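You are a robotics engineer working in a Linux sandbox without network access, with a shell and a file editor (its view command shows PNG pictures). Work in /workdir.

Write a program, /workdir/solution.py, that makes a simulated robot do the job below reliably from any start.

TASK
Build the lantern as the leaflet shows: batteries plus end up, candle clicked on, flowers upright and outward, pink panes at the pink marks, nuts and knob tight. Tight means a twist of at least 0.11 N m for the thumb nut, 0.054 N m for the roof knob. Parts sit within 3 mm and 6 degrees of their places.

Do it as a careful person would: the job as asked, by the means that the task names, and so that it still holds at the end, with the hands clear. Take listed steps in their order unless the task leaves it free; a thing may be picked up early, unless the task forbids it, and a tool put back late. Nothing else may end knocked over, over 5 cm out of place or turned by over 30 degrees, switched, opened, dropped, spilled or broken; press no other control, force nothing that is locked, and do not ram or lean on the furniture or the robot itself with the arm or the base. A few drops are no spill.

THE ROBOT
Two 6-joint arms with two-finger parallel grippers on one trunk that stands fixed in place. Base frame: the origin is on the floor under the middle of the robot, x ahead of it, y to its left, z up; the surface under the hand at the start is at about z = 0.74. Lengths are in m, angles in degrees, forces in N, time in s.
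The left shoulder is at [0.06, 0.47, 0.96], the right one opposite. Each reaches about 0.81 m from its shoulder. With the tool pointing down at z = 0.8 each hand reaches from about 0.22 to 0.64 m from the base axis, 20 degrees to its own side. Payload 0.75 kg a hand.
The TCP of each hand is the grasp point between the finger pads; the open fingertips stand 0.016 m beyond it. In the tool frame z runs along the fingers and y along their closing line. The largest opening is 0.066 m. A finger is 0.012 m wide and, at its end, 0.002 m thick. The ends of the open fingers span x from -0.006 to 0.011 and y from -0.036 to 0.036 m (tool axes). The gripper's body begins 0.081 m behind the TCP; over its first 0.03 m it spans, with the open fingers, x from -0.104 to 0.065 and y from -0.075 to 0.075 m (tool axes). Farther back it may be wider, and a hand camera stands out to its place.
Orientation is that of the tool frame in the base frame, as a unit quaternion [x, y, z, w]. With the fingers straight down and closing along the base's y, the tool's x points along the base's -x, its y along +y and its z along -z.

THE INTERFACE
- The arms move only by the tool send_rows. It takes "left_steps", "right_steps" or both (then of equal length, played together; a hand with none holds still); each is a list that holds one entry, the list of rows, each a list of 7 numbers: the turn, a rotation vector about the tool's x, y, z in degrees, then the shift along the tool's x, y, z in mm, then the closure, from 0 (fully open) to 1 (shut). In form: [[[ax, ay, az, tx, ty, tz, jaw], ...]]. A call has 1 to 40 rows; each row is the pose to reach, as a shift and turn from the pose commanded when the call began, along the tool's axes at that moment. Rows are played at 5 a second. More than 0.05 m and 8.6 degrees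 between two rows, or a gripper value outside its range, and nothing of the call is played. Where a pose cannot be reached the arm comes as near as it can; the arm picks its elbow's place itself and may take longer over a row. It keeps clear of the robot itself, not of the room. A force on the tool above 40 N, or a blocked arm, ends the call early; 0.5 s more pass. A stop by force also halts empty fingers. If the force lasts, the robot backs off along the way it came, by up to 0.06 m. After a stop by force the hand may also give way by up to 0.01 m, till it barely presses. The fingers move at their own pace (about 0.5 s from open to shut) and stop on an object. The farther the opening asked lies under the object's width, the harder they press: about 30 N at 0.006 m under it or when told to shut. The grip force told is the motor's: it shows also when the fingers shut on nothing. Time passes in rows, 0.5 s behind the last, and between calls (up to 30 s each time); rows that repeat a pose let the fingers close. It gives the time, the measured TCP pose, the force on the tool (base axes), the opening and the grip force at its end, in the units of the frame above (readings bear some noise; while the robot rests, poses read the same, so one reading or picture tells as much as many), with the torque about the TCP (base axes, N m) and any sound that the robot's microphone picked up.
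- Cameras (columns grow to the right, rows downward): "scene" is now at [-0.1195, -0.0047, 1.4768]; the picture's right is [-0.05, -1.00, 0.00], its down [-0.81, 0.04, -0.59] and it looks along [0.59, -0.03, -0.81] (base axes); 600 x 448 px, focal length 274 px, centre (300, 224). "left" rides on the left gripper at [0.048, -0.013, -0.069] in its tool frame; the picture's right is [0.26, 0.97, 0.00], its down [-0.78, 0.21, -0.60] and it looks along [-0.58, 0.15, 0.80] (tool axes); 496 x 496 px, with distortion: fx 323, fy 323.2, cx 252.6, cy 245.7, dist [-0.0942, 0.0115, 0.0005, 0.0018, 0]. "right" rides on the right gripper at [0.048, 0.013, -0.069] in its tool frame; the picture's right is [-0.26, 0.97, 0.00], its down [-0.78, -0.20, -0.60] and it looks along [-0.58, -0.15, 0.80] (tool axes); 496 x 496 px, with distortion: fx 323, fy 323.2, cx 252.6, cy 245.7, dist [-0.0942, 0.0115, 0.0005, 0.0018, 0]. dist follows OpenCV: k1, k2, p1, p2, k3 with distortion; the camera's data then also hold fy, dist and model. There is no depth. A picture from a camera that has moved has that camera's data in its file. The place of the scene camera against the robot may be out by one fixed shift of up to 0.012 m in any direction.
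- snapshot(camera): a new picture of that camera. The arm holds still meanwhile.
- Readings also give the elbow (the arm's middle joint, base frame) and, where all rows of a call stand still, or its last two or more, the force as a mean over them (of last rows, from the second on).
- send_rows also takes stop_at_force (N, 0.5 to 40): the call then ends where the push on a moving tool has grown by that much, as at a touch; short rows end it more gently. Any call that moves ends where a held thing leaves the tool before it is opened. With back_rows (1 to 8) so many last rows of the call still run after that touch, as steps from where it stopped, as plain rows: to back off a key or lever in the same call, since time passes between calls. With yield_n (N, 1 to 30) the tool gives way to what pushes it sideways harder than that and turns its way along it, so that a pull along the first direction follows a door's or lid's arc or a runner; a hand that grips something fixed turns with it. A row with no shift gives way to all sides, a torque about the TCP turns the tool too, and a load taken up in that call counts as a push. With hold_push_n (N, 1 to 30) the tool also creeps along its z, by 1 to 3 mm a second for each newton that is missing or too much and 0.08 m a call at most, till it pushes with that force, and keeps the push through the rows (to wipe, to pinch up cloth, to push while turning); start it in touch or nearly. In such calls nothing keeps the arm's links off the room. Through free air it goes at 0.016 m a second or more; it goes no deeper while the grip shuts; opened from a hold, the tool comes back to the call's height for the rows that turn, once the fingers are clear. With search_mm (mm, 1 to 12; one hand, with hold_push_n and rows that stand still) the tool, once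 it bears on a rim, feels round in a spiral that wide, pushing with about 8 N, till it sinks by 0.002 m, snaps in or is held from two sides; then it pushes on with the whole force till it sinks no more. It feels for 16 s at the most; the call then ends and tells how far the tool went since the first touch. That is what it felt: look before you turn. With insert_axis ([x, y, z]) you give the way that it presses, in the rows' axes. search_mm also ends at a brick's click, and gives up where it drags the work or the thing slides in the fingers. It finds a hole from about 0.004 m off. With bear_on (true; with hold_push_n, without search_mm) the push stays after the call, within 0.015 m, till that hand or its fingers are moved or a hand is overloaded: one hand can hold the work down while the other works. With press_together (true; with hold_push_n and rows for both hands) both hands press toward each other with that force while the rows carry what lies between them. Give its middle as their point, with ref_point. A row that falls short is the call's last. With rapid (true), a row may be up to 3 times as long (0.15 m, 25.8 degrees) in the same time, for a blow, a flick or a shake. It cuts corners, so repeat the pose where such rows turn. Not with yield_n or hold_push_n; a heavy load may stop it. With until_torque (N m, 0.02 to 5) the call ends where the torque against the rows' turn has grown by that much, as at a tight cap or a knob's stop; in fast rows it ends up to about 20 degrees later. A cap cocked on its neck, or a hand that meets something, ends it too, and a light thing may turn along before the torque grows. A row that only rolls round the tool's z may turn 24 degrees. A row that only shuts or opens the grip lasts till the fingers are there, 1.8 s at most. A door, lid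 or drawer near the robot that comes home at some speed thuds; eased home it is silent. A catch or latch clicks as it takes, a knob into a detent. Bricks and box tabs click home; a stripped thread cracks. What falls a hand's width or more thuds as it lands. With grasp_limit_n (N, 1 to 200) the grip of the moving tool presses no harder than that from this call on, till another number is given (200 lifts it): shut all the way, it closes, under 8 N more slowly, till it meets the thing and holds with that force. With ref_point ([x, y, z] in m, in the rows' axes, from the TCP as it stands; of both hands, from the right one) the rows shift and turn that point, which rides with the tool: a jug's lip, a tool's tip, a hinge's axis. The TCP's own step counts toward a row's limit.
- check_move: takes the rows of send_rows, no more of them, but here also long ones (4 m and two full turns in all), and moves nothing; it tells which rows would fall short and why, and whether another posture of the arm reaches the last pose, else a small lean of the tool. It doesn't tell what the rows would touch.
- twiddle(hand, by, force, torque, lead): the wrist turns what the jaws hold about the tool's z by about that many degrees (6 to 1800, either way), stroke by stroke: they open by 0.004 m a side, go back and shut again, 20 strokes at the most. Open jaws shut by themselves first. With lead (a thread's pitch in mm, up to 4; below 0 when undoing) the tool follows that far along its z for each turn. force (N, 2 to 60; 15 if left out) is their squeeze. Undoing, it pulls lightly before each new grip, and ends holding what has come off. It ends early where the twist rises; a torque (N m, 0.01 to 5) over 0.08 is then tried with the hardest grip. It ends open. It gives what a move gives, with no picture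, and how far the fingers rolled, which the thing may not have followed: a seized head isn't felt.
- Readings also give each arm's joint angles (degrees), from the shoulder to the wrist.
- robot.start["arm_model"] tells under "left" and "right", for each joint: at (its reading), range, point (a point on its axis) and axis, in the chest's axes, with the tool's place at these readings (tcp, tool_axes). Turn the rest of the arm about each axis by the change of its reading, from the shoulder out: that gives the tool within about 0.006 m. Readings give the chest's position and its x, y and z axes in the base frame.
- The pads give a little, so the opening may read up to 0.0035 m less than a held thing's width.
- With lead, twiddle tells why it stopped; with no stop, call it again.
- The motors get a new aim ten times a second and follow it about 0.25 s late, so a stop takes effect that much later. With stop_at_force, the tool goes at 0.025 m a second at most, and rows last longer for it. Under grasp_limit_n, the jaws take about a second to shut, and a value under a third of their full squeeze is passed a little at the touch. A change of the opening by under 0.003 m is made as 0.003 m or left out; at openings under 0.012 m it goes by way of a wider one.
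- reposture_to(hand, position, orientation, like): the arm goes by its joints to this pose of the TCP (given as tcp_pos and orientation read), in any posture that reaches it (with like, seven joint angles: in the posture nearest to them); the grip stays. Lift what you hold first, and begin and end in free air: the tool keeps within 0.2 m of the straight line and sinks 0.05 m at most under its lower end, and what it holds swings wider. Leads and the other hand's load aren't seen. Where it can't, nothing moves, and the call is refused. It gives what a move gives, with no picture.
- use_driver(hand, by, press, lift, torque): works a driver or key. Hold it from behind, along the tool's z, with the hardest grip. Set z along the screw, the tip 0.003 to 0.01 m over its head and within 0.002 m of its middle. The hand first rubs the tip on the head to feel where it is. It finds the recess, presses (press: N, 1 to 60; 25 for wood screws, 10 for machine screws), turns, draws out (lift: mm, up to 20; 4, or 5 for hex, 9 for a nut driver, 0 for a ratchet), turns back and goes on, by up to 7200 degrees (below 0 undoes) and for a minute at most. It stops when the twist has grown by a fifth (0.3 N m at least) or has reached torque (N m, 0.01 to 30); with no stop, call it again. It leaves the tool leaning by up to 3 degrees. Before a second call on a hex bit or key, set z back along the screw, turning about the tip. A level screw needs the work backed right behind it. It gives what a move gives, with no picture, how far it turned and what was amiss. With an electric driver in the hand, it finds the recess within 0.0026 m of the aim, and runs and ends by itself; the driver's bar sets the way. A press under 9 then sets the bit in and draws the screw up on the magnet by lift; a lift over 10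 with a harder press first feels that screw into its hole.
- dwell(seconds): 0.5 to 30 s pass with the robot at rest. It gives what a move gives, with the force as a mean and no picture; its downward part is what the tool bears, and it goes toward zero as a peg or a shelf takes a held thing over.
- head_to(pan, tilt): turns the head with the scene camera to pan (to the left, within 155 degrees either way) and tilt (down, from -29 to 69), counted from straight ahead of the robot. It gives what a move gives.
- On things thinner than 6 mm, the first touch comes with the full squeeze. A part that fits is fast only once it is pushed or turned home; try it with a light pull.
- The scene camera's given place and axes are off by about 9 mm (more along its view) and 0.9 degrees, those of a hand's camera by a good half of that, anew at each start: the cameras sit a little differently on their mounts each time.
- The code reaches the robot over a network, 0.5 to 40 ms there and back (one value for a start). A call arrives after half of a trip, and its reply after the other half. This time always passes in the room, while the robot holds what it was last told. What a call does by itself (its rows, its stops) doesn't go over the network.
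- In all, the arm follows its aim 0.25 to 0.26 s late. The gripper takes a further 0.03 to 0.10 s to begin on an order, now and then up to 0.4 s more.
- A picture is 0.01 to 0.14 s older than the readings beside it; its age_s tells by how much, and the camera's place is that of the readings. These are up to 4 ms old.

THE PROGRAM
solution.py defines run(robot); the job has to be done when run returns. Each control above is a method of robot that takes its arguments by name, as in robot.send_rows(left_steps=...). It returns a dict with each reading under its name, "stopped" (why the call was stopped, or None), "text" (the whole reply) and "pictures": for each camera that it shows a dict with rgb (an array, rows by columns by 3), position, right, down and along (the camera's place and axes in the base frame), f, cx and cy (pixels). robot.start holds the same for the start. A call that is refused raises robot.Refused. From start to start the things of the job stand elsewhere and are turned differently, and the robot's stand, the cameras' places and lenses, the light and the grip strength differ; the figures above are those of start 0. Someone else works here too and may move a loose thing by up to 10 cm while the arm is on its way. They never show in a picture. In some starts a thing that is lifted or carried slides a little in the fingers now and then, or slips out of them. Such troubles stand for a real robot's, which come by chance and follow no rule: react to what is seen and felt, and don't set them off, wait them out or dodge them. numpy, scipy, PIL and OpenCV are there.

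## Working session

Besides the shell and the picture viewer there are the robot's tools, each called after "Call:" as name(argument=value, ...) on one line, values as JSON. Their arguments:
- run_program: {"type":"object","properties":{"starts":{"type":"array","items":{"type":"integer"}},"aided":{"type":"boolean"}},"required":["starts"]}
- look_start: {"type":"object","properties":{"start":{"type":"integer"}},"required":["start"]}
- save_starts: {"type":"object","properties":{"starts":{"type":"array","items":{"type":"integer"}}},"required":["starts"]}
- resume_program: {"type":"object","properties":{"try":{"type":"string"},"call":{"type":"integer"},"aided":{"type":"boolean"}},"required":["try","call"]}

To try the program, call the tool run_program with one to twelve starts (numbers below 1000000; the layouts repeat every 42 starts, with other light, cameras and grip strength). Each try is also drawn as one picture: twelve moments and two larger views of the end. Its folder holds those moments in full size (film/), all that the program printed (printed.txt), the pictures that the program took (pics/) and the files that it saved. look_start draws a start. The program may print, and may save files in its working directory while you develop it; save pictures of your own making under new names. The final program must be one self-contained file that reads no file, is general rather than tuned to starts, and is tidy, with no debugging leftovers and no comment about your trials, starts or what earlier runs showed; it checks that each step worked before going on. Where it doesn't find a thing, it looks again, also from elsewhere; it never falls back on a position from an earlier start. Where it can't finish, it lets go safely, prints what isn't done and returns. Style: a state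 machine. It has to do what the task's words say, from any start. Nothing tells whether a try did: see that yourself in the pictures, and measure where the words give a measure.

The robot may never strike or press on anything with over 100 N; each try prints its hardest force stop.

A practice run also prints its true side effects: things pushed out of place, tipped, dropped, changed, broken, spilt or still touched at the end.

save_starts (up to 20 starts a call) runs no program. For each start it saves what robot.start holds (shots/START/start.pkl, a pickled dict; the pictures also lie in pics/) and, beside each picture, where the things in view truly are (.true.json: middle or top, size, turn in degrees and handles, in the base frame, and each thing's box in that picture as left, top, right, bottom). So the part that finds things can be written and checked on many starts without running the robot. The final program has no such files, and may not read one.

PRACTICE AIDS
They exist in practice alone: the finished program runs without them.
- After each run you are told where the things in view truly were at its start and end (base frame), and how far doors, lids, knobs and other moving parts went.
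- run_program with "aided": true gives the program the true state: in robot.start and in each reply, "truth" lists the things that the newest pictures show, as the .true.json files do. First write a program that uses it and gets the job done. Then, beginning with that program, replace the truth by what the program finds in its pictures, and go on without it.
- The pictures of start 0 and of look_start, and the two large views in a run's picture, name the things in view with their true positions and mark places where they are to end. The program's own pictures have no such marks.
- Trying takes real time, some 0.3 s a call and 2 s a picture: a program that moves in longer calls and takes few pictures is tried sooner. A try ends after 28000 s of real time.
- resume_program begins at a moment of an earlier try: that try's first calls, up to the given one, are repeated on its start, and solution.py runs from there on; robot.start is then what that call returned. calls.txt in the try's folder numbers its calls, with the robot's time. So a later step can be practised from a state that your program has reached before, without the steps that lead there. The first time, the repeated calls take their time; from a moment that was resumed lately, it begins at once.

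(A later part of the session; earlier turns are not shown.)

```bash
cd /workdir/src; cat s50_arm.py s00_head.py s25_parts.py
```

```text
from s30_vision import *


# ---------------------------------------------------------------- moving an arm

STIFFNESS = np.array([80, 225, 240, 30, 80, 9]) * 1000.0


class Trouble(Exception):
    """A step did not go as planned."""


def travel(a, b):
    """How far the hand's farthest corner moves between tool poses."""
    corners = np.array([[0, 0, 60.0], [-100, 0, -90], [0, 75, -90], [0, -75, -90]])
    return length(apply(a, corners) - apply(b, corners)).max(-1)


def subdivide(corners, step):
    """Postures along the straight joint path through the corners, about step mm apart."""
    path = [corners[0]]
    for a, b in zip(corners, corners[1:]):
        T = forward(np.linspace(a, b, 5))[0]
        path += list(np.linspace(a, b, int(travel(T[:-1], T[1:]).sum() / step) + 2)[1:])


class Arm:
    """One arm: its readings, its calibration, and commands that allow for sag and friction.

    In a tight place its way_out holds the fingers' opening and the shift that get the hand free.
    """

    def __init__(self, robot, hand):
        self.robot, self.hand, self.partner = robot, hand, None
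        self.cal = Calibration(hand, np.eye(4))
        self.held, self.grip, self.width = None, None, 0.0
        self.way_out = None
        self.jaw = 0.0
        self.bias, self.side = np.zeros(6), np.zeros(6)
        self.friction = np.array([0.1, 0.75, 0.2, 0.1, 0.1, 0.1]) * DEG
        self.heard, self.astray = "", False
        self.read(robot.start)
        self.aim = self.q.copy()
        self.command = forward(self.q)[0]

    def read(self, reply):
        p, quaternion = (reply[f"{self.hand}_{key}"] for key in ("tcp_pos", "orientation"))
        self.q = backward(pose(1000 * np.array(p) - SHOULDER[self.hand], Rotation.from_quat(quaternion).as_matrix()))
        self.gap = 1000 * reply[f"{self.hand}_finger_gap"]
        self.force, self.torque = (np.array(reply[f"{self.hand}_{key}"]) for key in ("ft_force", "wrist_torque"))

    def call(self, control, **arguments):
        """Uses one of the robot's controls and takes both arms' readings from the reply."""
        reply = getattr(self.robot, control)(**arguments)
        self.read(reply)
        self.partner.read(reply)
        self.heard += "".join(line for line in reply["text"].splitlines() if line.startswith("heard"))
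        return reply

    @property
    def tool(self):
        return self.cal.tool(self.q)

    @property
    def empty(self):
        """Whether the fingers have shut farther than the held part allows."""
        return self.gap < max(self.width - 5, 0.4)

    @property
    def shape(self):
        return gripper_shape(self.hand, self.gap)

    def sag(self, q):
        wrist = length(forward(q)[1][3, :2])
        return np.array([0, 0.0022 * wrist, 0.5, 0, 0, 0]) * DEG + self.bias

    def rows(self, commands, jaws):
        """Poses (in the shoulder's frame, as read) and closures as the argument of send_rows."""
        steps, turn = [], np.zeros(3)
        for D, jaw in zip(inverse(self.command) @ np.array(commands), jaws):
            r = rot_log(D[:3, :3])
            turn = min((r, r - 2 * np.pi * unit(r)), key=lambda v: length(v - turn))
            steps.append([float(v) for v in (*turn / DEG, *D[:3, 3], jaw)])
        return {f"{self.hand}_steps": [steps]}

    def reaches(self, postures):
        """Asks the robot whether it would follow a path of postures to the end."""
        picks = np.unique(np.linspace(0, len(postures) - 1, 36).astype(int))
        commands = [forward(q - self.sag(q))[0] for q in np.asarray(postures)[picks]]
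        try:
            return "short" not in self.robot.check_move(**self.rows(commands, [self.jaw] * len(commands)))["text"]
        except self.robot.Refused:
            return False

    def send(self, commands, jaw=None, **options):
        """Plays poses as rows; returns why the robot stopped, or None."""
        jaws = np.broadcast_to(self.jaw if jaw is None else jaw, len(commands))
        rows, last = [], self.command
        for T, closure in zip(commands, jaws):
            x = offset(T, last)
            n = int(max(length(x[:3]) / 48, length(x[3:]) / (8.3 * DEG))) + 1
            rows += [(nudged(last, x * k / n), closure) for k in range(1, n + 1)]
            last = T
        for first in range(0, len(rows), 40):
            reply = self.call("send_rows", **self.rows(*zip(*rows[first:first + 40])), **options)
            self.command, self.jaw = rows[first:first + 40][-1]
            stopped = reply["stopped"] or ("out of reach" if "out of reach" in reply["text"] else None)
            if stopped:
                self.resume()
                self.astray = True
            if self.held and self.empty:
                raise Trouble(f"the {self.held.kind.name} slipped out of the fingers")
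            if stopped:
                return stopped
        return None

    def resume(self):
        """After the robot has set its own aim, takes the present posture as the one commanded."""
        self.aim, self.side = self.q.copy(), np.zeros(6)
        self.command = forward(self.q - self.sag(self.q))[0]

    def play(self, postures, strain=0.0):
        """Goes through postures, one per row, leading each moving joint by its friction and by a strain.

        When the shoulder starts the other way, its lead is changed over gently, or the arm would overshoot.
        """
        commands = []
        for q in postures:
            side = np.where(np.abs(q - self.aim) > 0.04 * DEG, np.sign(q - self.aim), self.side)
            leads = [(self.aim, self.side + share * (side - self.side)) for share in (0.6, 0.9) if not commands and side[1] != self.side[1]]
            commands += [forward(at - self.sag(at) + lead * self.friction + strain)[0] for at, lead in leads + [(q, side)]]
            self.aim, self.side = q, side
        return self.send(commands + commands[-1:])

    def strain(self, point, force):
        """How far the joints give when the hand pushes down at a point with a force."""
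        return -force * self.cal.by_joints(self.aim, point)[2] / STIFFNESS

    def adapt(self, before):
        """Learns sag and friction from where a slow move through free air came to rest."""
        miss = np.clip(self.q - self.aim, -DEG, DEG) * ((self.aim - before) * self.side > 0.5 * DEG)
        self.bias += 0.2 * miss
        self.friction = np.clip(self.friction - 0.15 * miss * self.side, 0, 1.2 * DEG)

    def sweep(self, path, speeds):
        """A move through free air along postures, each passed at its speed in mm a row, easing in and out."""
        T = forward(path)[0]
        turns = length(Rotation.from_matrix(T[1:, :3, :3] @ np.swapaxes(T[:-1, :3, :3], 1, 2)).as_rotvec())
        way = np.r_[0, np.cumsum(np.maximum(length(np.diff(T[:, :3, 3], axis=0)), turns / DEG * 5.5) / speeds[1:] + 1e-6)]
        n = int(way[-1]) + 3
        pace = np.minimum(np.minimum(np.arange(1, n + 1), np.arange(n, 0, -1)), 3) + 0.0
        marks = np.cumsum(pace) / pace.sum() * way[-1]
        return self.play(np.stack([np.interp(marks, way, path[:, j]) for j in range(6)], 1))

    def glide(self, goal, step=8.0, free=False, partly=False):
        """A straight move, step mm a row; if partly will do, as far as the arm reaches."""
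        before, start = self.aim, self.cal.tool(self.aim)
        x, n = offset(goal, start), int(travel(goal, start) / step) + 1
        postures = self.cal.joints(np.array([nudged(start, x * k / n) for k in range(1, n + 1)]))
        reached = np.cumprod(joint_room(postures) > -6 * DEG) > 0
        if not reached.all() and not partly:
            raise Trouble("the arm does not reach")
        stopped = self.play(postures[reached])
        if free and not stopped:
            self.adapt(before)
        return stopped

    def miss(self, goal, point):
        return apply(self.tool, point) - apply(goal, point)

    def settle(self, goal, point, tolerance=1.0, height=2.0, tries=4, correction=0.0):
        """Corrects the aim in free air until a point of the tool is read to be where the goal has it.

        Returns the correction, which is best kept for the next few millimetres.
        """
        correction = correction + np.zeros(3)
        for _ in range(tries):
            miss = self.miss(goal, point)
            miss *= np.r_[[length(miss[:2]) > tolerance] * 2, abs(miss[2]) > height]
            if not miss.any():
                break
            correction -= 0.7 * miss
            if length(correction) > 10:
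                raise Trouble(f"the {self.hand} hand is held back by something")
            if self.glide(shifted(goal, correction), 4.0):
                raise Trouble(f"the {self.hand} arm was stopped")
        return correction

    def relax(self):
        """Stops pushing on whatever the hand touches."""
        pushing = self.command
        self.resume()
        command, self.command = self.command, pushing
        self.send([command])

    def open_to(self, gap):
        jaw = float(np.clip(1 - gap / WIDEST, 0, 1))
        if abs(jaw - self.jaw) > 0.03:
            self.send([self.command] * 2, jaw)

    def shut(self, force=200):
        self.send([self.command] * 3, 1.0, grasp_limit_n=force)

    def repose(self, q):
        """Commands a posture outright, which also makes the commanded pose known again."""
        self.aim, self.side, self.astray = q, np.zeros(6), False
        self.command = forward(q - self.sag(q))[0]
        self.call("reposture_to", hand=self.hand, position=list((self.command[:3, 3] + SHOULDER[self.hand]) / 1000),
                  orientation=list(Rotation.from_matrix(self.command[:3, :3]).as_quat()))
"""Builds the flower lantern with two arms.

Lengths are in mm and angles in radians. Poses are 4x4 matrices in the kit's frame: its origin is
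on the mat under the middle of the lantern's base, x points away from the robot and z up.
"""
import copy
import itertools
from functools import cached_property

import cv2
import numpy as np
from scipy.linalg import block_diag
from scipy.ndimage import minimum_filter1d
from scipy.spatial import ConvexHull
from scipy.spatial.transform import Rotation

cv2.setNumThreads(1)
DEG = np.pi / 180
UP = np.array([0.0, 0.0, 1.0])
HANDS = ("left", "right")


# ---------------------------------------------------------------- rigid motions

def rot_about(axis, a):
    """Rotation matrices about a coordinate axis, for one angle or an array of them."""
    i, j = (axis + 1) % 3, (axis + 2) % 3
    R = np.zeros(np.shape(a) + (3, 3))
    R[..., axis, axis] = 1
    R[..., i, i] = R[..., j, j] = np.cos(a)
    R[..., j, i] = np.sin(a)
    R[..., i, j] = -R[..., j, i]
    return R


def rot_x(a):
    return rot_about(0, a)


def rot_y(a):
    return rot_about(1, a)


def rot_z(a):
    return rot_about(2, a)


def rot_exp(w):
    return cv2.Rodrigues(np.asarray(w, float))[0]


def rot_log(R):
    v = 0.5 * np.array([R[2, 1] - R[1, 2], R[0, 2] - R[2, 0], R[1, 0] - R[0, 1]])
    s, c = np.linalg.norm(v), 0.5 * (np.trace(R) - 1)
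    if c < -0.9:
        return Rotation.from_matrix(R).as_rotvec()
    return v if s < 1e-9 else v * np.arctan2(s, c) / s


def pose(p=(0, 0, 0), R=np.eye(3)):
    T = np.zeros(np.broadcast_shapes(np.shape(p)[:-1], np.shape(R)[:-2]) + (4, 4))
    T[..., :3, :3], T[..., :3, 3], T[..., 3, 3] = R, p, 1
    return T


def inverse(T):
    return np.linalg.inv(T)


def apply(T, points):
    """Points (or one point) moved by a pose; a stack of poses gives a stack of results."""
    if T.ndim == 2:
        return np.asarray(points) @ T[:3, :3].T + T[:3, 3]
    return np.atleast_2d(points) @ np.swapaxes(T[..., :3, :3], -1, -2) + T[..., None, :3, 3]


def shifted(T, d):
    return pose(T[..., :3, 3] + d, T[..., :3, :3])


def nudged(T, x):
    """T shifted by x[:3] and turned by x[3:] about its own origin, both in the parent's axes."""
    return pose(T[:3, 3] + x[:3], rot_exp(x[3:]) @ T[:3, :3])


def offset(A, B):
    """The x with nudged(B, x) == A."""
    return np.r_[A[:3, 3] - B[:3, 3], rot_log(A[:3, :3] @ B[:3, :3].T)]


def lever(d):
    """Takes a nudge about one point to the same nudge about a point d farther on."""
    J = np.eye(6)
    J[:3, 3:] = np.cross(np.eye(3), d).T
    return J


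def turned(R):
    """Takes a nudge into axes turned by R."""
    return np.kron(np.eye(2), R)


def length(v):
    return np.linalg.norm(v, axis=-1)


def unit(v):
    return v / (length(v)[..., None] + 1e-12)


def wrap(a, period=2 * np.pi):
    return (a + period / 2) % period - period / 2


def angle_between(a, b):
    return np.arccos(np.clip(np.sum(unit(a) * unit(b), -1), -1, 1))


def turn_onto(a, b):
    """The least rotation that takes the direction a to b."""
    axis = np.cross(a, b)
    if length(axis) < 1e-9:
        axis = np.cross(a, [0.3, 0.8, 0.5])
    return rot_exp(unit(axis) * angle_between(a, b))


def aimed(heading, pitch, roll=0.0):
    """Tool axes: from straight down, leant by pitch toward heading and rolled about the fingers."""
    return rot_z(heading) @ rot_y(-pitch) @ rot_z(roll) @ np.diag([-1.0, 1.0, -1.0])


def combinations(*lists):
    """Every choice of one value from each list, as one flat array per list."""
    return [a.ravel() for a in np.meshgrid(*lists, indexing="ij")]


def spread(shift, turn):
    """A 6x6 covariance from standard deviations in mm and degrees (numbers or triples)."""
    return np.diag(np.r_[np.broadcast_to(shift, 3), np.broadcast_to(turn, 3) * DEG] ** 2)


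# DEBUG
import time, sys
def note(*words):
    print(*[np.round(w, 2) if isinstance(w, (float, np.ndarray)) else w for w in words])


def show(x):
    return np.r_[x[:3], x[3:] / DEG]
from s20_shape import *


# ---------------------------------------------------------------- the grippers and the kit

FINGERTIP = 15.7
WIDEST = 66.0
MAT_HEIGHT = 751.0
TABLE, WALL = -11.0, -650.0
DECK = 21.6
POCKET = DECK - 6
ROD_TOP = 152.8
RODS = [(50.0, 50.0), (50.0, -50.0), (-50.0, 50.0), (-50.0, -50.0)]
MAT = (-205.0, 115.0, -390.0, 390.0)
BORE = 9.5
THREAD_PITCH = 1.0
PAD = np.array([3.3, 0, 9.5])
GRIPPERS = {}


def gripper_shape(hand, gap):
    """The gripper's solids in the tool's frame."""
    key = hand, round(gap * 5) / 5
    if key not in GRIPPERS:
        if len(GRIPPERS) > 80:
            GRIPPERS.clear()
        shape = GRIPPERS[key] = Shape()
        for side in (-1, 1):
            def finger(points):
                return (np.array(points, float) + (0, key[1] / 2, 0)) * (1, side, 1)
            shape.solid(finger([(x, y, FINGERTIP) for x in (-1.7, 8.3) for y in (0, 1.8)]
                               + [(x, y, -51) for x in (-26, 21.5) for y in (6.6, 31)]))
            shape.solid(finger(np.vstack([cuboid((-28, 23), (6.6, 31), (-51, -56)), cuboid((-17, 17), (2, 28), (-82,))])), 7)
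        side = -1 if hand == "left" else 1
        shape.solid(np.vstack([cuboid((-16, 16), (-75, 75), (-81, -102)), cuboid((-37,), (-25, 25), (-89, -102)),
                               cuboid((28,), (-32, 32), (-95, -102))]), 7)
        shape.solid(cuboid((-39, 16), (-26, 26), (-133, -102)), 10)
        shape.solid(np.vstack([ring(0, 0, z, 38, 8) for z in (-133, -215)]), 12)
        shape.solid([(x, y, z) for x, z in ((-104, -93), (-120, -118), (-85, -137), (-39, -130), (-39, -113)) for y in (-26, 26)], 8)
        shape.solid([(x, side * y, z) for x, z in ((16, -88), (46, -69), (65, -80), (65, -90), (50, -102), (16, -102))
                     for y in (0, 27)], 8)
    return GRIPPERS[key]


def finger_edges(gap):
    """The edges of the fingers that their own camera sees."""
    shape = Shape()
    a, b, c, apex = (-1.62, -0.08, 15.6), (8.2, 0.04, 15.8), (8.2, 1.71, 15.8), (1.9, 1.86, -1.84)
    for side in (-1, 1):
        for ends in ((a, b), (a, (-20.14, 5.06, -36.1)), (b, (18.09, 5.55, -36.1)), (c, (18.51, 24.72, -36.1)),
                     (apex, (8.63, 5.32, -36.1)), (apex, (-10.28, 5.17, -36.1))):
            shape.line(*(np.array(ends) + (0, gap / 2, 0)) * (1, side, 1))
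    return shape


def forearm_shape():
    shape = Shape()
    shape.solid(cuboid((0, FOREARM), (-34, 34), (-28, 28)), 15)
    return shape


def base_shape():
    """The lantern's base with its pockets, pink marks and rods."""
    shape = Shape(3.0)
    shape.box(0, 0, 0, DECK, 150, 150)
    shape.loop(square(0, 0, DECK, 25, 43))
    for side in (-1, 1):
        shape.loop(square(side * 67, 0, DECK + 0.2, 10, 50))
    for x, y in RODS:
        shape.loop(square(x, y, DECK, 23.4, 23.4))
        shape.barrel(x, y, DECK, ROD_TOP - 1.5, 2.95, rims=(False, False))
        shape.circle(x, y, ROD_TOP, 1.9)
    return shape


def racks_shape():
    """What is fixed to the mat, and the mat's outline."""
    shape = Shape(2.5)
    shape.box(-150, 0, 0, 13.5, 30, 84)
    for side in (-1, 1):
        shape.circle(-150, side * 25, 13.5, 7.7)
        shape.box(-90, 300 + side * 51.5, 0, 14, 94, 17, edges=False)
    for x, y in itertools.product((3, 73), (-180, -310)):
        shape.box(x, y, 0, 17, 20, 70, edges=False)
    shape.step = 6.0
    shape.loop(square((MAT[0] + MAT[1]) / 2, (MAT[2] + MAT[3]) / 2, 0, MAT[1] - MAT[0], MAT[3] - MAT[2]))
    return shape


def ground_shape():
    shape = Shape()
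    shape.solid(cuboid(MAT[:2], MAT[2:], (TABLE, 0)), 1e3)
    shape.solid(cuboid((-500, 500), (WALL, 900), (TABLE - 200, TABLE)), 1e4)
    return shape


def leaflet_shape():
    """A board that leans back from its foot, and the room behind it."""
    shape = Shape(8.0)
    face = [(0, -212, TABLE), (0, 212, TABLE), (145, 212, 255), (145, -212, 255)]
    shape.solid(face + [(200, y, TABLE) for y in (-212, 212)], 20)
    shape.loop(np.array(face, float))
    return shape


def holder_shape():
    shape = Shape(1.5, "dark")
    shape.box(0, 0, 0, 6, 21.5, 40.5)
    shape.barrel(0, 0, 6, 9, 27, outline=False)
    shape.box(0, 0, 9, 45.8, 21.8, 40.8)
    for y in (-BORE, BORE):
        shape.circle(0, y, 45.8, 7.8)
    return shape


def battery_shape():
    shape = Shape(1.2, "navy")
    shape.barrel(0, 0, 0, 35, 7)
    shape.colour = "silver"
    shape.barrel(0, 0, 35, 49, 7, rims=(False, True))
    return shape


def candle_shape():
    shape = Shape(2.0, "cream")
    shape.barrel(0, 0, 0, 63.3, 27)
    shape.barrel(0, 0, 63.3, 66, 27, 23.7, rims=(False, True), outline=False)
    shape.colour = "amber"
    shape.barrel(0, 0, 71, 85, 4.4, 0.8, rims=(False, False))
    return shape


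def post_shape():
    shape = Shape(2.0, "dark")
    shape.box(0, 0, 0, 120, 22, 22, edges=False)
    outline = np.vstack([apply(pose(R=rot_z(k * np.pi / 2)), [(11, -11, 0), (11, -2.4, 0), (6, -2.4, 0), (6, 2.4, 0), (11, 2.4, 0)])
                         for k in range(4)])
    for z in (0, 120):
        shape.loop(outline + (0, 0, z))
        shape.circle(0, 0, z, 3.6)
    shape.step = 4.0
    for corner in outline[::5]:
        shape.line(corner, corner + (0, 0, 120))
    return shape


def pane_shape(colour):
    """The flowers are on the face toward -x."""
    shape = Shape(3.0, colour)
    shape.box(0, 0, 0, 113, 3, 87)
    return shape


def frame_shape():
    shape = Shape(3.0, "brown")
    for k, outline in itertools.product(range(4), ([(36, -15), (36, 15), (66, 15), (66, -15)], [(36, 15), (15, 36), (15, 66), (66, 66), (66, 15)])):
        shape.solid(apply(pose(R=rot_z(k * np.pi / 2)), [(x, y, z) for x, y in outline for z in (0, 6)]), 8)
    for z in (0, 6):
        shape.loop(square(0, 0, z, 132, 132))
        shape.circle(0, 0, z, 36)
        for x, y in RODS:
            shape.circle(x, y, z, 3.6)
    return shape


def nut_shape():
    shape = Shape(1.2, "brass")
    shape.barrel(0, 0, 0, 3, 6.4, rims=(True, False))
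    shape.barrel(0, 0, 3, 12, 11.3)
    for z in (0, 12):
        shape.circle(0, 0, z, 3.15)
    return shape


def roof_shape():
    shape = Shape(2.0, "dark")
    shape.barrel(0, 0, 0, 5.6, 35, rims=(True, False), outline=False)
    shape.barrel(0, 0, 5.6, 7.8, 46, outline=False)
    shape.barrel(0, 0, 7.8, 27.8, 46, 13.7, rims=(False, False))
    shape.barrel(0, 0, 27.8, 46, 13.7)
    shape.barrel(0, 0, 46, 54, 2.9, rims=(False, False))
    return shape


def knob_shape():
    shape = Shape(1.2, "brass")
    shape.barrel(0, 0, 0, 2, 7, rims=(True, False))
    shape.barrel(0, 0, 2, 12, 12.8)
    for z0, z1, r0, r1 in ((12, 14.6, 11, 9.6), (14.6, 16.7, 9.6, 5.6), (16.7, 17.5, 5.6, 1.5)):
        shape.barrel(0, 0, z0, z1, r0, r1, rims=(False, False))
    shape.circle(0, 0, 0, 3)
    return shape


class Kind:
    """A kind of part: its shape, how often it repeats about its z axis, the ways it rests and the ways to hold it.

    Each way to rest is a tilt, in degrees, after a turn about the part's axis.
    """

    def __init__(self, name, shape, turns, middle, rests=((0, 0),)):
        self.name, self.shape, self.turns, self.middle = name, shape, turns, np.array([0, 0, middle])
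        self.rests = [rot_y(tilt * DEG) @ rot_z(turn * DEG) for tilt, turn in rests]
        self.colours = list(dict.fromkeys(patch[0] for patch in shape.patches))
        self.radius = length(shape.skin - self.middle).max()
        self.tools, self.widths, self.costs = np.zeros((0, 4, 4)), np.zeros(0), np.zeros(0)
        low = shape.skin[shape.skin[:, 2] < 0.1]
        self.foot = low[[np.argmax(low @ (np.cos(a), np.sin(a), 0)) for a in (np.arange(4) + 0.4) * np.pi / 2]].astype(float)

    def hold(self, width, points, pitches, heading=0, cost=0.0, short=0.0):
        """Adds the grips that have the pads at one of the points, or short of it, and leave the rest of the part alone."""
        k, pitch, roll = combinations(range(len(points)), np.array(pitches) * DEG, (0, np.pi))
        R = aimed(heading * DEG, pitch, roll)
        tools = pose(np.array(points)[k] - R @ (PAD + short * UP), R)
        tools = tools[clearance(gripper_shape("left", width + 6), tools, [(self.shape, np.eye(4))], 3.0) > 1.5]
        lever_arm = length(apply(tools, PAD)[:, 0, :2])
        self.tools = np.vstack([self.tools, tools])
        self.widths = np.r_[self.widths, np.full(len(tools), width)]
        self.costs = np.r_[self.costs, cost + 0.01 * lever_arm]
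        return self

    def variants(self, T):
        """The poses that look the same as T; for a round part the first has its y axis level."""
        first = np.arctan2(T[2, 1], T[2, 0]) if self.turns > 4 and T[2, 2] < 0.999 else 0
        return T @ pose(R=rot_z(first + np.arange(self.turns) * 2 * np.pi / self.turns))


def on_axis(*heights):
    return [(0, 0, z) for z in heights]


ROUND = 24
ANY_WAY = (0, 0), (90, 0), (180, 0)
FOREARM_SHAPE = forearm_shape()
BASE = Kind("base", base_shape(), 2, 11)
HOLDER = (Kind("battery holder", holder_shape(), 2, 23, ((0, 0), (113, 0), (100, 90), (180, 0)))
          .hold(21.8, [(0, y, z) for y in (0, -12) for z in (30, 39)], range(-30, 91, 10), 90)
          .hold(40.8, on_axis(30, 39), range(0, 91, 10), 0))
BATTERY = (Kind("battery", battery_shape(), ROUND, 25, ANY_WAY).hold(14, on_axis(42), range(0, 141, 10), short=1)
           .hold(14, on_axis(25), range(30, 151, 10), cost=0.3, short=1.5).hold(14, on_axis(8), range(45, 181, 15), cost=0.5, short=1))
CANDLE = Kind("candle", candle_shape(), ROUND, 35, ANY_WAY[:2]).hold(54, on_axis(52, 40), range(0, 131, 10)).hold(54, on_axis(15), range(90, 181, 15), cost=0.5)
POST = (Kind("corner post", post_shape(), 4, 60, ANY_WAY[:2]).hold(22, on_axis(108, 90), range(0, 101, 10))
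        .hold(31, on_axis(108, 90), range(20, 101, 10), 45, 1.0).hold(22, on_axis(60, 25), range(45, 136, 15), cost=0.3))
PANES = [Kind(f"{colour} pane", pane_shape(colour), 1, 56, ()).hold(3, [(0, y, 103) for y in (-30, -15, 0, 15, 30)], range(-90, 91, 10), 90)
         .hold(3, [(0, y, z) for y in (-30, 30) for z in (80, 45)], range(-105, 106, 15), 90, 0.3) for colour in ("pink", "blue")]
FRAME = Kind("top frame", frame_shape(), 4, 3).hold(30, [(-51, 0, 3)], range(-50, 51, 10), 90)
NUT = Kind("thumb nut", nut_shape(), ROUND, 7, ANY_WAY).hold(22.6, on_axis(10), range(0, 61, 10)).hold(22.6, on_axis(7), range(75, 181, 15), cost=0.5)
ROOF = Kind("roof", roof_shape(), ROUND, 15, ((0, 0), (130, 0))).hold(27.4, on_axis(39), range(0, 71, 10))
KNOB = Kind("roof knob", knob_shape(), ROUND, 9, ANY_WAY).hold(25.4, on_axis(10), range(0, 61, 10)).hold(25.4, on_axis(7), range(75, 181, 15), cost=0.5)


class Part:
    """One loose part: where it was last seen (None if lost), and whether it has been built in."""

    def __init__(self, kind, T):
        self.kind, self.shape, self.pose = kind, kind.shape, T
        self.built = kind is BASE

    @property
    def middle(self):
        return apply(self.pose, self.kind.middle)


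def racked_parts():
    """The parts that come in their own stands on the mat."""
    return ([Part(POST, pose((65, 150 + 60 * k, 0))) for k in range(4)] + [Part(FRAME, pose((-90, 300, 14)))]
            + [Part(kind, pose((x + 2.4, y, 0), rot_y(-2.4 * DEG))) for x in (3, 73) for kind, y in zip(PANES, (-180, -310))])
```

```bash
cd /workdir/src; cat s57_eyes.py s58_find.py
```

```text
from s55_cell import *


# ---------------------------------------------------------------- looking with the hands' cameras

def base_doubt(shift, turn):
    """The covariance of the unknowns that comes from the base alone, for a move in mm and degrees."""
    return np.diag(np.r_[np.zeros(36), shift, shift, turn * DEG] ** 2)


class Eyes:
    """Takes pictures, and by them keeps both arms' calibration and the base's place up to date (a Kalman filter)."""

    def __init__(self, cell):
        self.cell = cell
        self.cov = np.diag(np.r_[Calibration.DOUBT, Calibration.DOUBT, 0, 0, 0] ** 2) + base_doubt(3, 1.5)
        self.looks = dict.fromkeys(HANDS, 0)
        self.mats = dict.fromkeys(HANDS, np.array([125.0, 135, 145]))

    def columns(self, arm):
        return slice(0, 18) if arm.hand == "left" else slice(18, 36)

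    def disturb(self, shift=2.0):
        """The base lies loose on the mat, and may have been moved."""
        self.cov += base_doubt(shift, 0.5 * shift)

    def update(self, H, S, found, info):
        """Takes in a fit whose prior S came from the unknowns by H; without info only the estimate moves."""
        gain = self.cov @ H.T @ np.linalg.inv(S)
        x = gain @ found
        if info is not None:
            self.cov = self.cov - gain @ (S - np.linalg.inv(np.linalg.inv(S) + info)) @ gain.T
            self.cov = (self.cov + self.cov.T) / 2
        for arm in self.cell.arms:
            arm.cal.adjust(x[self.columns(arm)])
        self.move_base(x[36:])

    def move_base(self, x):
        """Shifts the base and all that is built on it by x[:2], and turns it by x[2]."""
        move = nudged(self.cell.base.pose, np.r_[x[:2], 0, 0, 0, x[2]]) @ inverse(self.cell.base.pose)
        for part in self.cell.parts:
            if part.built:
                part.pose = move @ part.pose

    def see_fingers(self, arm, picture):
        """The fingers' edges tell where the camera sits on the tool."""
        H = np.zeros((6, 39))
        H[:, self.columns(arm)][:, 12:] = -lever(-arm.cal.mount[:3, 3])
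        S = H @ self.cov @ H.T + spread(0.3, 0.02)
        match = Fit([(picture, arm.cal.mount, [])], [(finger_edges(arm.gap), np.eye(4))]).solve(np.eye(4), S)
        if match.share > 0.55:
            self.update(H, S, offset(match.pose, np.eye(4)), match.info)

    def match_landmark(self, arm, picture, landmark, cov):
        """Fits "base", "racks" or the whole "kit" in the camera's frame; returns the match, and H and S for an update."""
        cell, C = self.cell, arm.cal.camera(arm.q)
        group = {"racks": [cell.racks], "base": [(p.shape, p.pose) for p in cell.parts if p.built and p.kind in (BASE, FRAME)],
                 "kit": [cell.racks] + [(p.shape, p.pose) for p in cell.parts if p.pose is not None and not cell.holder(p)]}[landmark]
        back = inverse(C)
        H = np.zeros((6, 39))
        H[:, self.columns(arm)] = -arm.cal.slopes(arm.q)
        if landmark == "base":
            H[:, 36:] = lever(C[:3, 3] - cell.base.pose[:3, 3])[:, [0, 1, 5]]
        H = turned(back[:3, :3]) @ H
        S = H @ cov @ H.T + spread(0.35, 0.09) * (25 if landmark == "kit" else 1)
        others = [t for t in cell.things() if t is not cell.ground and all(t[1] is not T for _, T in group)]
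        others += [t for a in cell.arms for t in cell.burden(a)]
        fit = Fit([(picture, np.eye(4), [(s, back @ T) for s, T in others])], [(s, back @ T) for s, T in group])
        return fit.solve(np.eye(4), S, 12 if np.trace(S[:3, :3]) > 100 else 3), H, S

    def see_landmark(self, arm, picture, landmark, doubt=0.0, least=0.42):
        """Fits a landmark, with a doubt added to that of the unknowns.

        Returns the share of edges found, or None if too few are in sight; from a share of least on, the fit is taken in.
        """
        cell, cov = self.cell, self.cov + doubt
        for rough in (True, False):
            match, H, S = self.match_landmark(arm, picture, landmark, cov)
            if match.count < (60 if np.trace(S[:3, :3]) < 100 else 200):
                return None
            if match.share < least:
                return match.share
            found, camera = offset(match.pose, np.eye(4)), arm.cal.camera(arm.q) @ inverse(match.pose)
            rough, base = rough and length(found[3:]) > DEG, cell.base.pose
            self.cov = cov
            self.update(H, S, found, None if rough else match.info)
            if not rough:
                picture.camera = cell.base.pose @ inverse(base) @ camera if landmark == "base" else camera
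                return match.share

    def find_base(self, arm, picture):
        """Looks for a base that is not where it was, ever farther off and at ever greater turns; returns the share of edges found, or 0."""
        base, camera = self.cell.base, arm.cal.camera(arm.q)
        before = base.pose
        for shift, turn in [(8, 0), (35, 0)] + [(20, sign * turn) for turn in (9, 18) for sign in (-1, 1)]:
            self.move_base(np.array([0, 0, turn * DEG]))
            match = self.match_landmark(arm, picture, "base", self.cov + base_doubt(shift, 3))[0]
            if match.count > 200 and match.share > 0.36:
                self.move_base(offset(camera @ match.pose @ inverse(camera) @ base.pose, base.pose)[[0, 1, 5]])
                share = self.see_landmark(arm, picture, "base", base_doubt(3, 1.5), 0.55) or 0
                if share > 0.55:
                    return share
            self.move_base(offset(before, base.pose)[[0, 1, 5]])
        return 0.0

    def look(self, arm, picture=None):
        """Takes a picture with an arm's camera and finds where it was taken from."""
        cell = self.cell
        picture = picture or cell.snapshot(arm.hand)
        if not arm.held and self.looks[arm.hand] < 5:
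            self.see_fingers(arm, picture)
        columns = np.arange(39)[self.columns(arm)]
        self.cov[columns[6:12], columns[6:12]] += (0.008 * DEG) ** 2
        picture.camera = arm.cal.camera(arm.q)
        picture.hands = [t for a in cell.arms for t in cell.burden(a, cell.parts)]
        shares = picture.shares
        if self.looks[arm.hand] < 3:
            shares["kit"] = self.see_landmark(arm, picture, "kit")
        if self.looks[arm.hand] or (shares["kit"] or 0) > 0.42:
            shares.update((landmark, self.see_landmark(arm, picture, landmark)) for landmark in ("racks", "base"))
        if (shares.get("base") or 1) < 0.42:
            shares["base"] = max(shares["base"], self.find_base(arm, picture))
        self.looks[arm.hand] += int((shares.get("base") or 0) > 0.5)
        picture.mat = self.see_mat(arm, picture)
        return picture

    def see_mat(self, arm, picture):
        """The colour of the bare mat, in this picture if it shows enough of it."""
        x, y = combinations(np.arange(MAT[0] + 15, MAT[1] - 10, 20), np.arange(MAT[2] + 15, MAT[3] - 10, 20))
        points = np.c_[x, y, 0 * x + 1]
        points = points[picture.shows(points, self.cell.things() + [t for arm in self.cell.arms for t in self.cell.burden(arm)], -0.5)]
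        if len(points) > 40:
            self.mats[arm.hand] = np.median(picture.colours(points), axis=0)
        return self.mats[arm.hand]

    def viewpoints(self, arm, target, points, distances, elevation, avoid, seen_through, reserved):
        """Free postures from which the camera, aimed at the target, sees most points, not along the lines to avoid."""
        cell = self.cell
        heading, dip, roll, distance = combinations(np.arange(0, 360, 20) * DEG, np.arange(10, 90, 12) * DEG,
                                                    np.arange(0, 360, 30) * DEG, distances)
        R = aimed(heading, np.pi / 2 - dip, roll)
        sight = R[..., 2]
        cameras = pose(target - distance[:, None] * sight, R @ rot_x(-14 * DEG))
        q = arm.cal.joints(cameras @ inverse(arm.cal.mount))
        cost = 2.5 * np.abs(dip - elevation * DEG) + 0.25 * np.abs(q - arm.aim).sum(1) + 0.002 * distance
        for line in avoid:
            cost += 3 * np.abs(sight @ unit(line)) ** 2
        order = np.flatnonzero(joint_room(q) > 3 * DEG)
        order = order[np.argsort(cost[order])]
        things, found = cell.things(seen_through) + cell.burden(arm.partner, seen_through), []
        for batch in np.array_split(order, len(order) // 40 + 1):
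            if not len(batch) or len(found) > 100 or (len(found) > 5 and cost[batch[0]] > min(found)[0]):
                break
            for k in batch[cell.room(arm, q[batch], 22.0, reserved) >= 22]:
                eye, Q = cameras[k, :3, 3], apply(inverse(cameras[k]), points)
                hidden = np.abs(Q[:, :2]).max(1) > 0.75 * Q[:, 2]
                for shape, T in things + [(arm.shape, arm.cal.tool(q[k])), (FOREARM_SHAPE, arm.cal.forearm(q[k]))]:
                    hidden |= shape.hides(apply(inverse(T), eye), apply(inverse(T), points - 2 * sight[k]))
                found.append((cost[k] + 8 * hidden.mean(), k))
        return [q[k] for _, k in sorted(found)]

    def watch(self, arm, target, points, elevation=30, avoid=(), seen_through=(), distances=(160, 210, 270), reserved=()):
        """Takes a picture of the points from a good place, or returns None."""
        arm.open_to(WIDEST)
        postures = self.viewpoints(arm, np.asarray(target, float), np.asarray(points, float), distances, elevation, avoid, seen_through, reserved)
        for q in postures[:2] + postures[2:20:4]:
            if self.cell.try_going(arm, q):
                return self.look(arm)
        return None

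    def base_marks(self):
        return apply(self.cell.base.pose, np.vstack([square(0, 0, DECK + 1, 150, 150), ring(0, 0, DECK + 1, 70, 4)]))

    def measure(self, part, pictures, prior, cov, keep=3):
        """Fits a part's pose to pictures."""
        others = [thing for thing in self.cell.things([part]) if thing is not self.cell.ground]
        slack = 0.3, 1 / length(np.ptp(part.shape.skin, axis=0))
        return Fit([(p, p.camera, others + p.hands) for p in pictures], [(part.shape, np.eye(4))], slack).solve(prior, cov, keep)
from s57_eyes import *


# ---------------------------------------------------------------- finding loose parts

CELL = 4.0
LOOK_ALIKES = (ROOF,), (FRAME,), (CANDLE,), (POST,), (HOLDER,), (PANES[0],), (PANES[1],), (NUT, KNOB), (BATTERY,)


def clear_of(points, things):
    """Which of the points lie in none of the things."""
    free = np.ones(len(points), bool)
    for shape, T in things:
        local = apply(inverse(T), points)
        for planes, _, middle, radius in shape.solids:
            k = np.flatnonzero(length(local - middle) < radius)
            free[k] &= (local[k] @ planes[:, :3].T + planes[:, 3]).max(1) > 0
    return free


def find_kit(picture):
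    """The kit's pose in the robot's frame, and whether the scene picture bears it out; the picture gets its pose in the kit's frame."""
    group = [(racks_shape(), np.eye(4)), (BASE.shape, np.eye(4))] + [(part.shape, part.pose) for part in racked_parts()]
    fit = Fit([(picture, picture.told, [])], group)
    match = max((fit.solve(pose((x, y, MAT_HEIGHT)), spread((25, 25, 6), (0.7, 0.7, 1.5))) for x in (440, 520) for y in (-90, -10, 70)),
                key=lambda match: match.share)
    picture.camera = inverse(match.pose) @ picture.told
    return pose(np.r_[match.pose[:2, 3], MAT_HEIGHT], rot_z(rot_log(match.pose[:3, :3])[2])), match.share > 0.4


def find_leaflet(picture):
    """The leaflet as things to keep clear of: where the picture shows it, or else wherever it could stand."""
    shape = leaflet_shape()
    fit = Fit([(picture, picture.camera, [])], [(shape, np.eye(4))])
    match = max((fit.solve(pose((195, y, 0), rot_z(yaw * DEG)), spread((25, 35, 0.5), (0.1, 0.5, 5)), 6)
                 for y in (-50, 10, 70) for yaw in (-10, 10)), key=lambda match: match.share)
    note("leaflet", match.share, show(offset(match.pose, np.eye(4))))
    return [(shape, match.pose)] if match.share > 0.5 else [(shape, pose((165, y, 0))) for y in (-80, 80)]


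class Sighting:
    """A guess at what lies somewhere and how, with the share of its edges and of its colours that the pictures bear out."""

    def __init__(self, kind, prior, cov, cost):
        self.kind, self.prior, self.cov, self.cost = kind, prior, cov, cost
        self.pose, self.edges, self.colour, self.views, self.merit = prior, 0.0, 0.0, 0, -1.0

    def take(self, match, colour):
        self.pose, self.edges, self.colour, self.views = match.pose, match.share, colour, int((match.shares > 0.35).sum())
        self.merit = match.merit + 0.4 * colour - self.cost

    @property
    def likely(self):
        return self.edges > 0.42 and self.colour > 0.4 and self.edges + 0.4 * self.colour > 0.7


class Finder:
    """Finds loose parts: colours say where to look, and edges say what lies there and how."""

    def __init__(self, cell, eyes):
        self.cell, self.eyes = cell, eyes
        x, y = np.meshgrid(np.arange(-252, 210, CELL), np.arange(-500, 490, CELL), indexing="ij")
        self.grid, self.grid_size = np.c_[x.ravel(), y.ravel(), 0 * x.ravel()], x.shape

    def floor(self, points):
        """The height of what is under the points: table, mat, racks or the base's deck."""
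        cell, z = self.cell, np.full(len(points), TABLE)
        for solids, T in ((cell.ground[0].solids + cell.racks[0].solids, np.eye(4)), (BASE.shape.solids[:1], cell.base.pose)):
            local = apply(inverse(T), points)[:, :2]
            for _, skin, _, _ in solids:
                over = ((local > skin.min(0)[:2]) & (local < skin.max(0)[:2])).all(1)
                z[over] = np.maximum(z[over], skin[:, 2].max())
        return z

    def blur(self, values, sigma):
        return cv2.GaussianBlur(np.float32(values).reshape(self.grid_size), (0, 0), sigma / CELL).ravel()

    def spots(self, kind, pictures):
        """Places where the pictures show a part's colours and nothing known accounts for them, the best first."""
        size = min(np.ptp(kind.shape.skin, axis=0).min() / 2, 14.0)
        points = self.grid + (self.floor(self.grid) + max(size, 5.0))[:, None] * UP
        votes = np.array([np.max([likeness(rgb, p.mat, colour) * (1, 0.6)[n] for n, colour in enumerate(kind.colours) if colour != "amber"], 0)
                          * p.inside(apply(inverse(p.camera), points)) for p in pictures for rgb in [p.colours(points)]])
        k = np.flatnonzero(votes.max(0) > 0.35)
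        things = self.cell.things()
        seen = np.array([p.shows(points[k], things, -2.5) for p in pictures])
        score = np.zeros(len(points))
        score[k] = (votes[:, k] * seen).sum(0) / (seen.sum(0) + 0.6)
        score = self.blur(score ** 2, 0.55 * size + 1)
        found = []
        while score.max() > 0.04 and len(found) < 12:
            found.append((score.max(), points[score.argmax()]))
            score[length(points - found[-1][1]) < 0.7 * kind.radius + 8] = 0
        return found

    def guesses(self, kind, point):
        """The ways a part may rest near a point: flat, leaning on the mat's edge, or in its stand."""
        reach = 4.5 + 0.2 * kind.radius
        edges = [(np.pi, point[0] - MAT[0]), (0, MAT[1] - point[0]), (-np.pi / 2, point[1] - MAT[2]), (np.pi / 2, MAT[3] - point[1])]
        leaning = [(heading, lean * DEG) for heading, inside in edges if -kind.radius - 5 < inside < 8
                   for lean in ((7, 20, 33) if kind.radius > 20 else (20, 35, 50, 65))]
        for n, rest in enumerate(kind.rests):
            period = 360 // kind.turns if abs(rest[2, 2]) > 0.99 else 360
            yaws = np.arange(0, period, 30) * DEG if period > 30 else [0.0]
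            for yaw, (heading, lean) in itertools.product(yaws, [(0, 0)] + leaning * (n == 0)):
                R = rot_z(heading) @ rot_y(lean) @ rot_z(yaw - heading) @ rest
                skin = (kind.shape.skin - kind.middle) @ R.T + point * (1, 1, 0)
                highest = (self.floor(skin) - skin[:, 2]).max()
                J, tilt = lever(-R @ kind.middle), 6 if lean else 0.8
                cov = J @ spread((reach, reach, 2.5 if lean else 0.6), (tilt, tilt, 10 if len(yaws) > 1 else 0.1)) @ J.T
                for z in {round(highest, 1), round(highest if lean else self.floor(point[None])[0] - skin[:, 2].min(), 1)}:
                    yield Sighting(kind, pose(np.r_[point[:2], z] - R @ kind.middle, R), cov, 0.03 * (lean > 0) + 0.02 * (n > 0))
        for part in racked_parts():
            if part.kind is kind and length((part.middle - point)[:2]) < 50:
                yield Sighting(kind, part.pose, spread((1.5, 4, 0.5), (0.5, 2, 1)), -0.02)

    def painted(self, kind, T, views):
        """The share of a part's visible surface that has its colour; small areas of another colour count more."""
        right, whole = np.zeros((2, len(kind.colours)))
        for picture, camera, others in views:
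            eye = apply(inverse(T), camera[:3, 3])
            for colour, middles, areas in kind.shape.patches:
                sight, n = unit(eye - middles), kind.colours.index(colour)
                weight = np.sum(areas * sight, 1) * (np.sum(unit(areas) * sight, 1) > 0.25) * ~kind.shape.hides(eye, middles + 0.5 * sight)
                points = apply(T, middles[weight > 0])
                weight = weight[weight > 0] * picture.shows(points, others)
                right[n] += weight @ likeness(picture.colours(points), picture.mat, colour)
                whole[n] += weight.sum()
        return (right / np.maximum(whole, 1)) @ whole ** 0.3 / max((whole ** 0.3).sum(), 1)

    def views(self, point, radius, pictures, without):
        """The pieces of the three pictures that show a place best, with the things that may stand in the way."""
        around = point + cuboid(*[(-1, 0, 1)] * 3) * (radius + 12)
        core = point + cuboid((-1, 0, 1), (-1, 0, 1), (0, 1)) * 0.4 * radius
        things = [thing for thing in self.cell.things(without) if thing is not self.cell.ground]
        merits = [p.shows(core, things).mean() ** 2 / length(p.camera[:3, 3] - point) for p in pictures]
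        views = []
        for k in np.argsort(merits)[::-1][:3]:
            if merits[k] > 3e-4:
                piece, eye = pictures[k].cut(around), pictures[k].camera[:3, 3]
                near = [(shape, T) for shape, T in things + piece.hands
                        if shape.hides(apply(inverse(T), eye), apply(inverse(T), around), -0.5 * radius - 5).any()]
                piece.hands = []
                views.append((piece, piece.camera, near))
        return views

    def identify(self, kinds, point, pictures, without=(), hints=()):
        """The best sighting of one of the kinds near a point, or None if no picture shows the place."""
        views, sightings = self.views(point, max(kind.radius for kind in kinds), pictures, without), []
        for kind in kinds if views else ():
            fit = Fit(views, [(kind.shape, np.eye(4))], (0.7, 0.01))
            guesses = [hint for hint in hints if hint.kind is kind] + list(self.guesses(kind, point))
            for guess in guesses:
                match = fit.rough(guess.prior, guess.cov, 1, 600)
                guess.take(match, self.painted(kind, match.pose, views) if match.share > 0.25 else 0.0)
            for guess in sorted(guesses, key=lambda guess: -guess.merit)[:4]:
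                match = fit.finish(guess.pose, guess.prior, guess.cov)
                guess.take(match, self.painted(kind, match.pose, views))
                sightings.append(guess)
        note("  seen", point.round(), [(s.kind.name[-4:], int(100 * s.edges), int(100 * s.colour), s.views, int(angle_between(s.pose[:3, 2], UP) / DEG)) for s in sorted(sightings, key=lambda s: -s.merit)[:4]])
        return max(sightings, key=lambda sighting: sighting.merit, default=None)

    def detect(self, pictures, fresh):
        """Gives a pose to each lost part that two pictures show; returns places in the fresh ones that need a closer look."""
        cell, unsure = self.cell, []
        for group in LOOK_ALIKES:
            lost = [part for part in cell.lost() if part.kind in group]
            for score, point in self.spots(group[0], pictures)[:len(lost) + 7] if lost else ():
                things = cell.things()
                if lost and any(p.shows(point[None] + 2 * UP, things, 0.0)[0] for p in fresh):
                    best = self.identify(group, point, pictures)
                    part = best and best.likely and next((part for part in lost if part.kind is best.kind), None)
                    if part and best.views > 1:
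                        part.pose = best.pose
                        lost.remove(part)
                    elif part or (best and best.colour > 0.65 and score > 0.12):
                        unsure.append((score + bool(part), point, group))
        return [point for _, point, group in sorted(unsure, key=lambda entry: -entry[0]) if any(part.kind in group for part in cell.lost())]

    def watch(self, target, points, elevation, avoid, **options):
        """A picture by the arm on the target's side or else by the other one, or None."""
        cell = self.cell
        for arm in cell.arms[::1 if target[1] + cell.kit[1, 3] > 0 else -1]:
            cell.park(arm.partner)
            picture = self.eyes.watch(arm, target, points, elevation, avoid, **options)
            if picture:
                return picture.cut()
        return None

    def close_looks(self, target, points, elevations, seen_through=()):
        """Pictures of some points from nearby, each from another side."""
        pictures = []
        for elevation in elevations:
            picture = self.watch(target, points, elevation, [target - p.camera[:3, 3] for p in pictures], seen_through=seen_through)
            pictures += [picture] * bool(picture)
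        return pictures

    def search(self, wanted, near=None, pictures=()):
        """Looks over the table, first round the point near, until the wanted parts are all found or nothing is left unseen."""
        cell, pictures, examined, done = self.cell, list(pictures), [], 0
        points = self.grid + (self.floor(self.grid) + 6)[:, None] * UP
        need = (clear_of(points, cell.things()) & (np.abs(points[:, 1]) < 450) & (points[:, 0] < 180)).astype(float)
        if near is not None:
            need *= 1 + 30 * np.exp(-(length((points - near)[:, :2]) / 120) ** 2)
        counted = 0
        for n in range(26):
            for picture in pictures[counted:]:
                need[picture.shows(points, cell.things())] *= 0.25
            counted, target = len(pictures), points[self.blur(need, 55).argmax()]
            weight = need * (length(points - target) < 150)
            marks = points[cell.random.choice(len(points), 50, p=weight / weight.sum())]
            picture = self.watch(target, marks, (78, 58)[n % 2], [], distances=(270, 320))
            pictures += [picture] * bool(picture)
            need[length(points - target) < 50] *= 0.5
            if n % 2 and (near is not None or n > 4) and len(pictures) > done:
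                unsure, done = self.detect(pictures, pictures[done:]), len(pictures)
                for point in [point for point in unsure if all(length(point - old) > 15 for old in examined)][:2]:
                    examined.append(point)
                    pictures += self.close_looks(point, point + ring(0, 0, 2, 14, 8), (60, 45))
                if len(pictures) > done:
                    self.detect(pictures, pictures[done:])
                    done = len(pictures)
                if all(part.pose is not None for part in wanted):
                    break
        note("  searched", n + 1, len(pictures), [part.kind.name for part in cell.lost()])

    def inspect(self, part):
        """Looks at a loose part from two sides and finds its pose anew; if it is not there, it counts as lost."""
        kind, point = part.kind, part.middle
        group = next(group for group in LOOK_ALIKES if kind in group)
        marks = apply(part.pose, kind.shape.skin[::len(kind.shape.skin) // 24 + 1])
        pictures = self.close_looks(point, marks[marks[:, 2] > point[2] - 0.5 * kind.radius], (55, 40), [part])
        J = lever(part.pose[:3, 3] - point)
        best = self.identify(group, point, pictures, [part], [Sighting(kind, part.pose, J @ spread(2, 4) @ J.T, 0.04)])
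        part.pose = None
        if best and best.likely and self.cell.loose(best.kind):
            (part if best.kind is kind else self.cell.loose(best.kind)[0]).pose = best.pose
        return pictures

    def check_seat(self, part, goal, over):
        """The pose of a part that should be at most over above its seat, or None if it is not to be seen there."""
        cell, kind = self.cell, part.kind
        part.pose = shifted(goal.pose, over * UP)
        pictures = [self.eyes.look(arm) for arm in cell.arms if not cell.parked(arm)]
        marks = apply(part.pose, kind.shape.skin[::len(kind.shape.skin) // 40 + 1])
        marks = marks[marks[:, 2] >= np.percentile(marks[:, 2], 65)]
        for closer in (False, True):
            if closer:
                pictures = self.close_looks(marks.mean(0), np.vstack([marks, self.eyes.base_marks()]), (40, 25), [part])
            matches = [self.eyes.measure(part, pictures, shifted(goal.pose, h * UP), spread((1, 1, 3), 2), 5)
                       for h in ({0, over, over + 9, over + 18} if closer else {over})] if pictures else []
            match = max(matches, key=lambda match: match.merit, default=None)
            note("  seat", match and (match.shares, show(offset(match.pose, goal.pose))))
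            if match and (match.share > 0.35 if closer else (match.shares > 0.45).sum() > 1
                          and length(offset(match.pose, goal.pose)[:3] - over * UP) < 1.8):
                return match.pose
        return None
```

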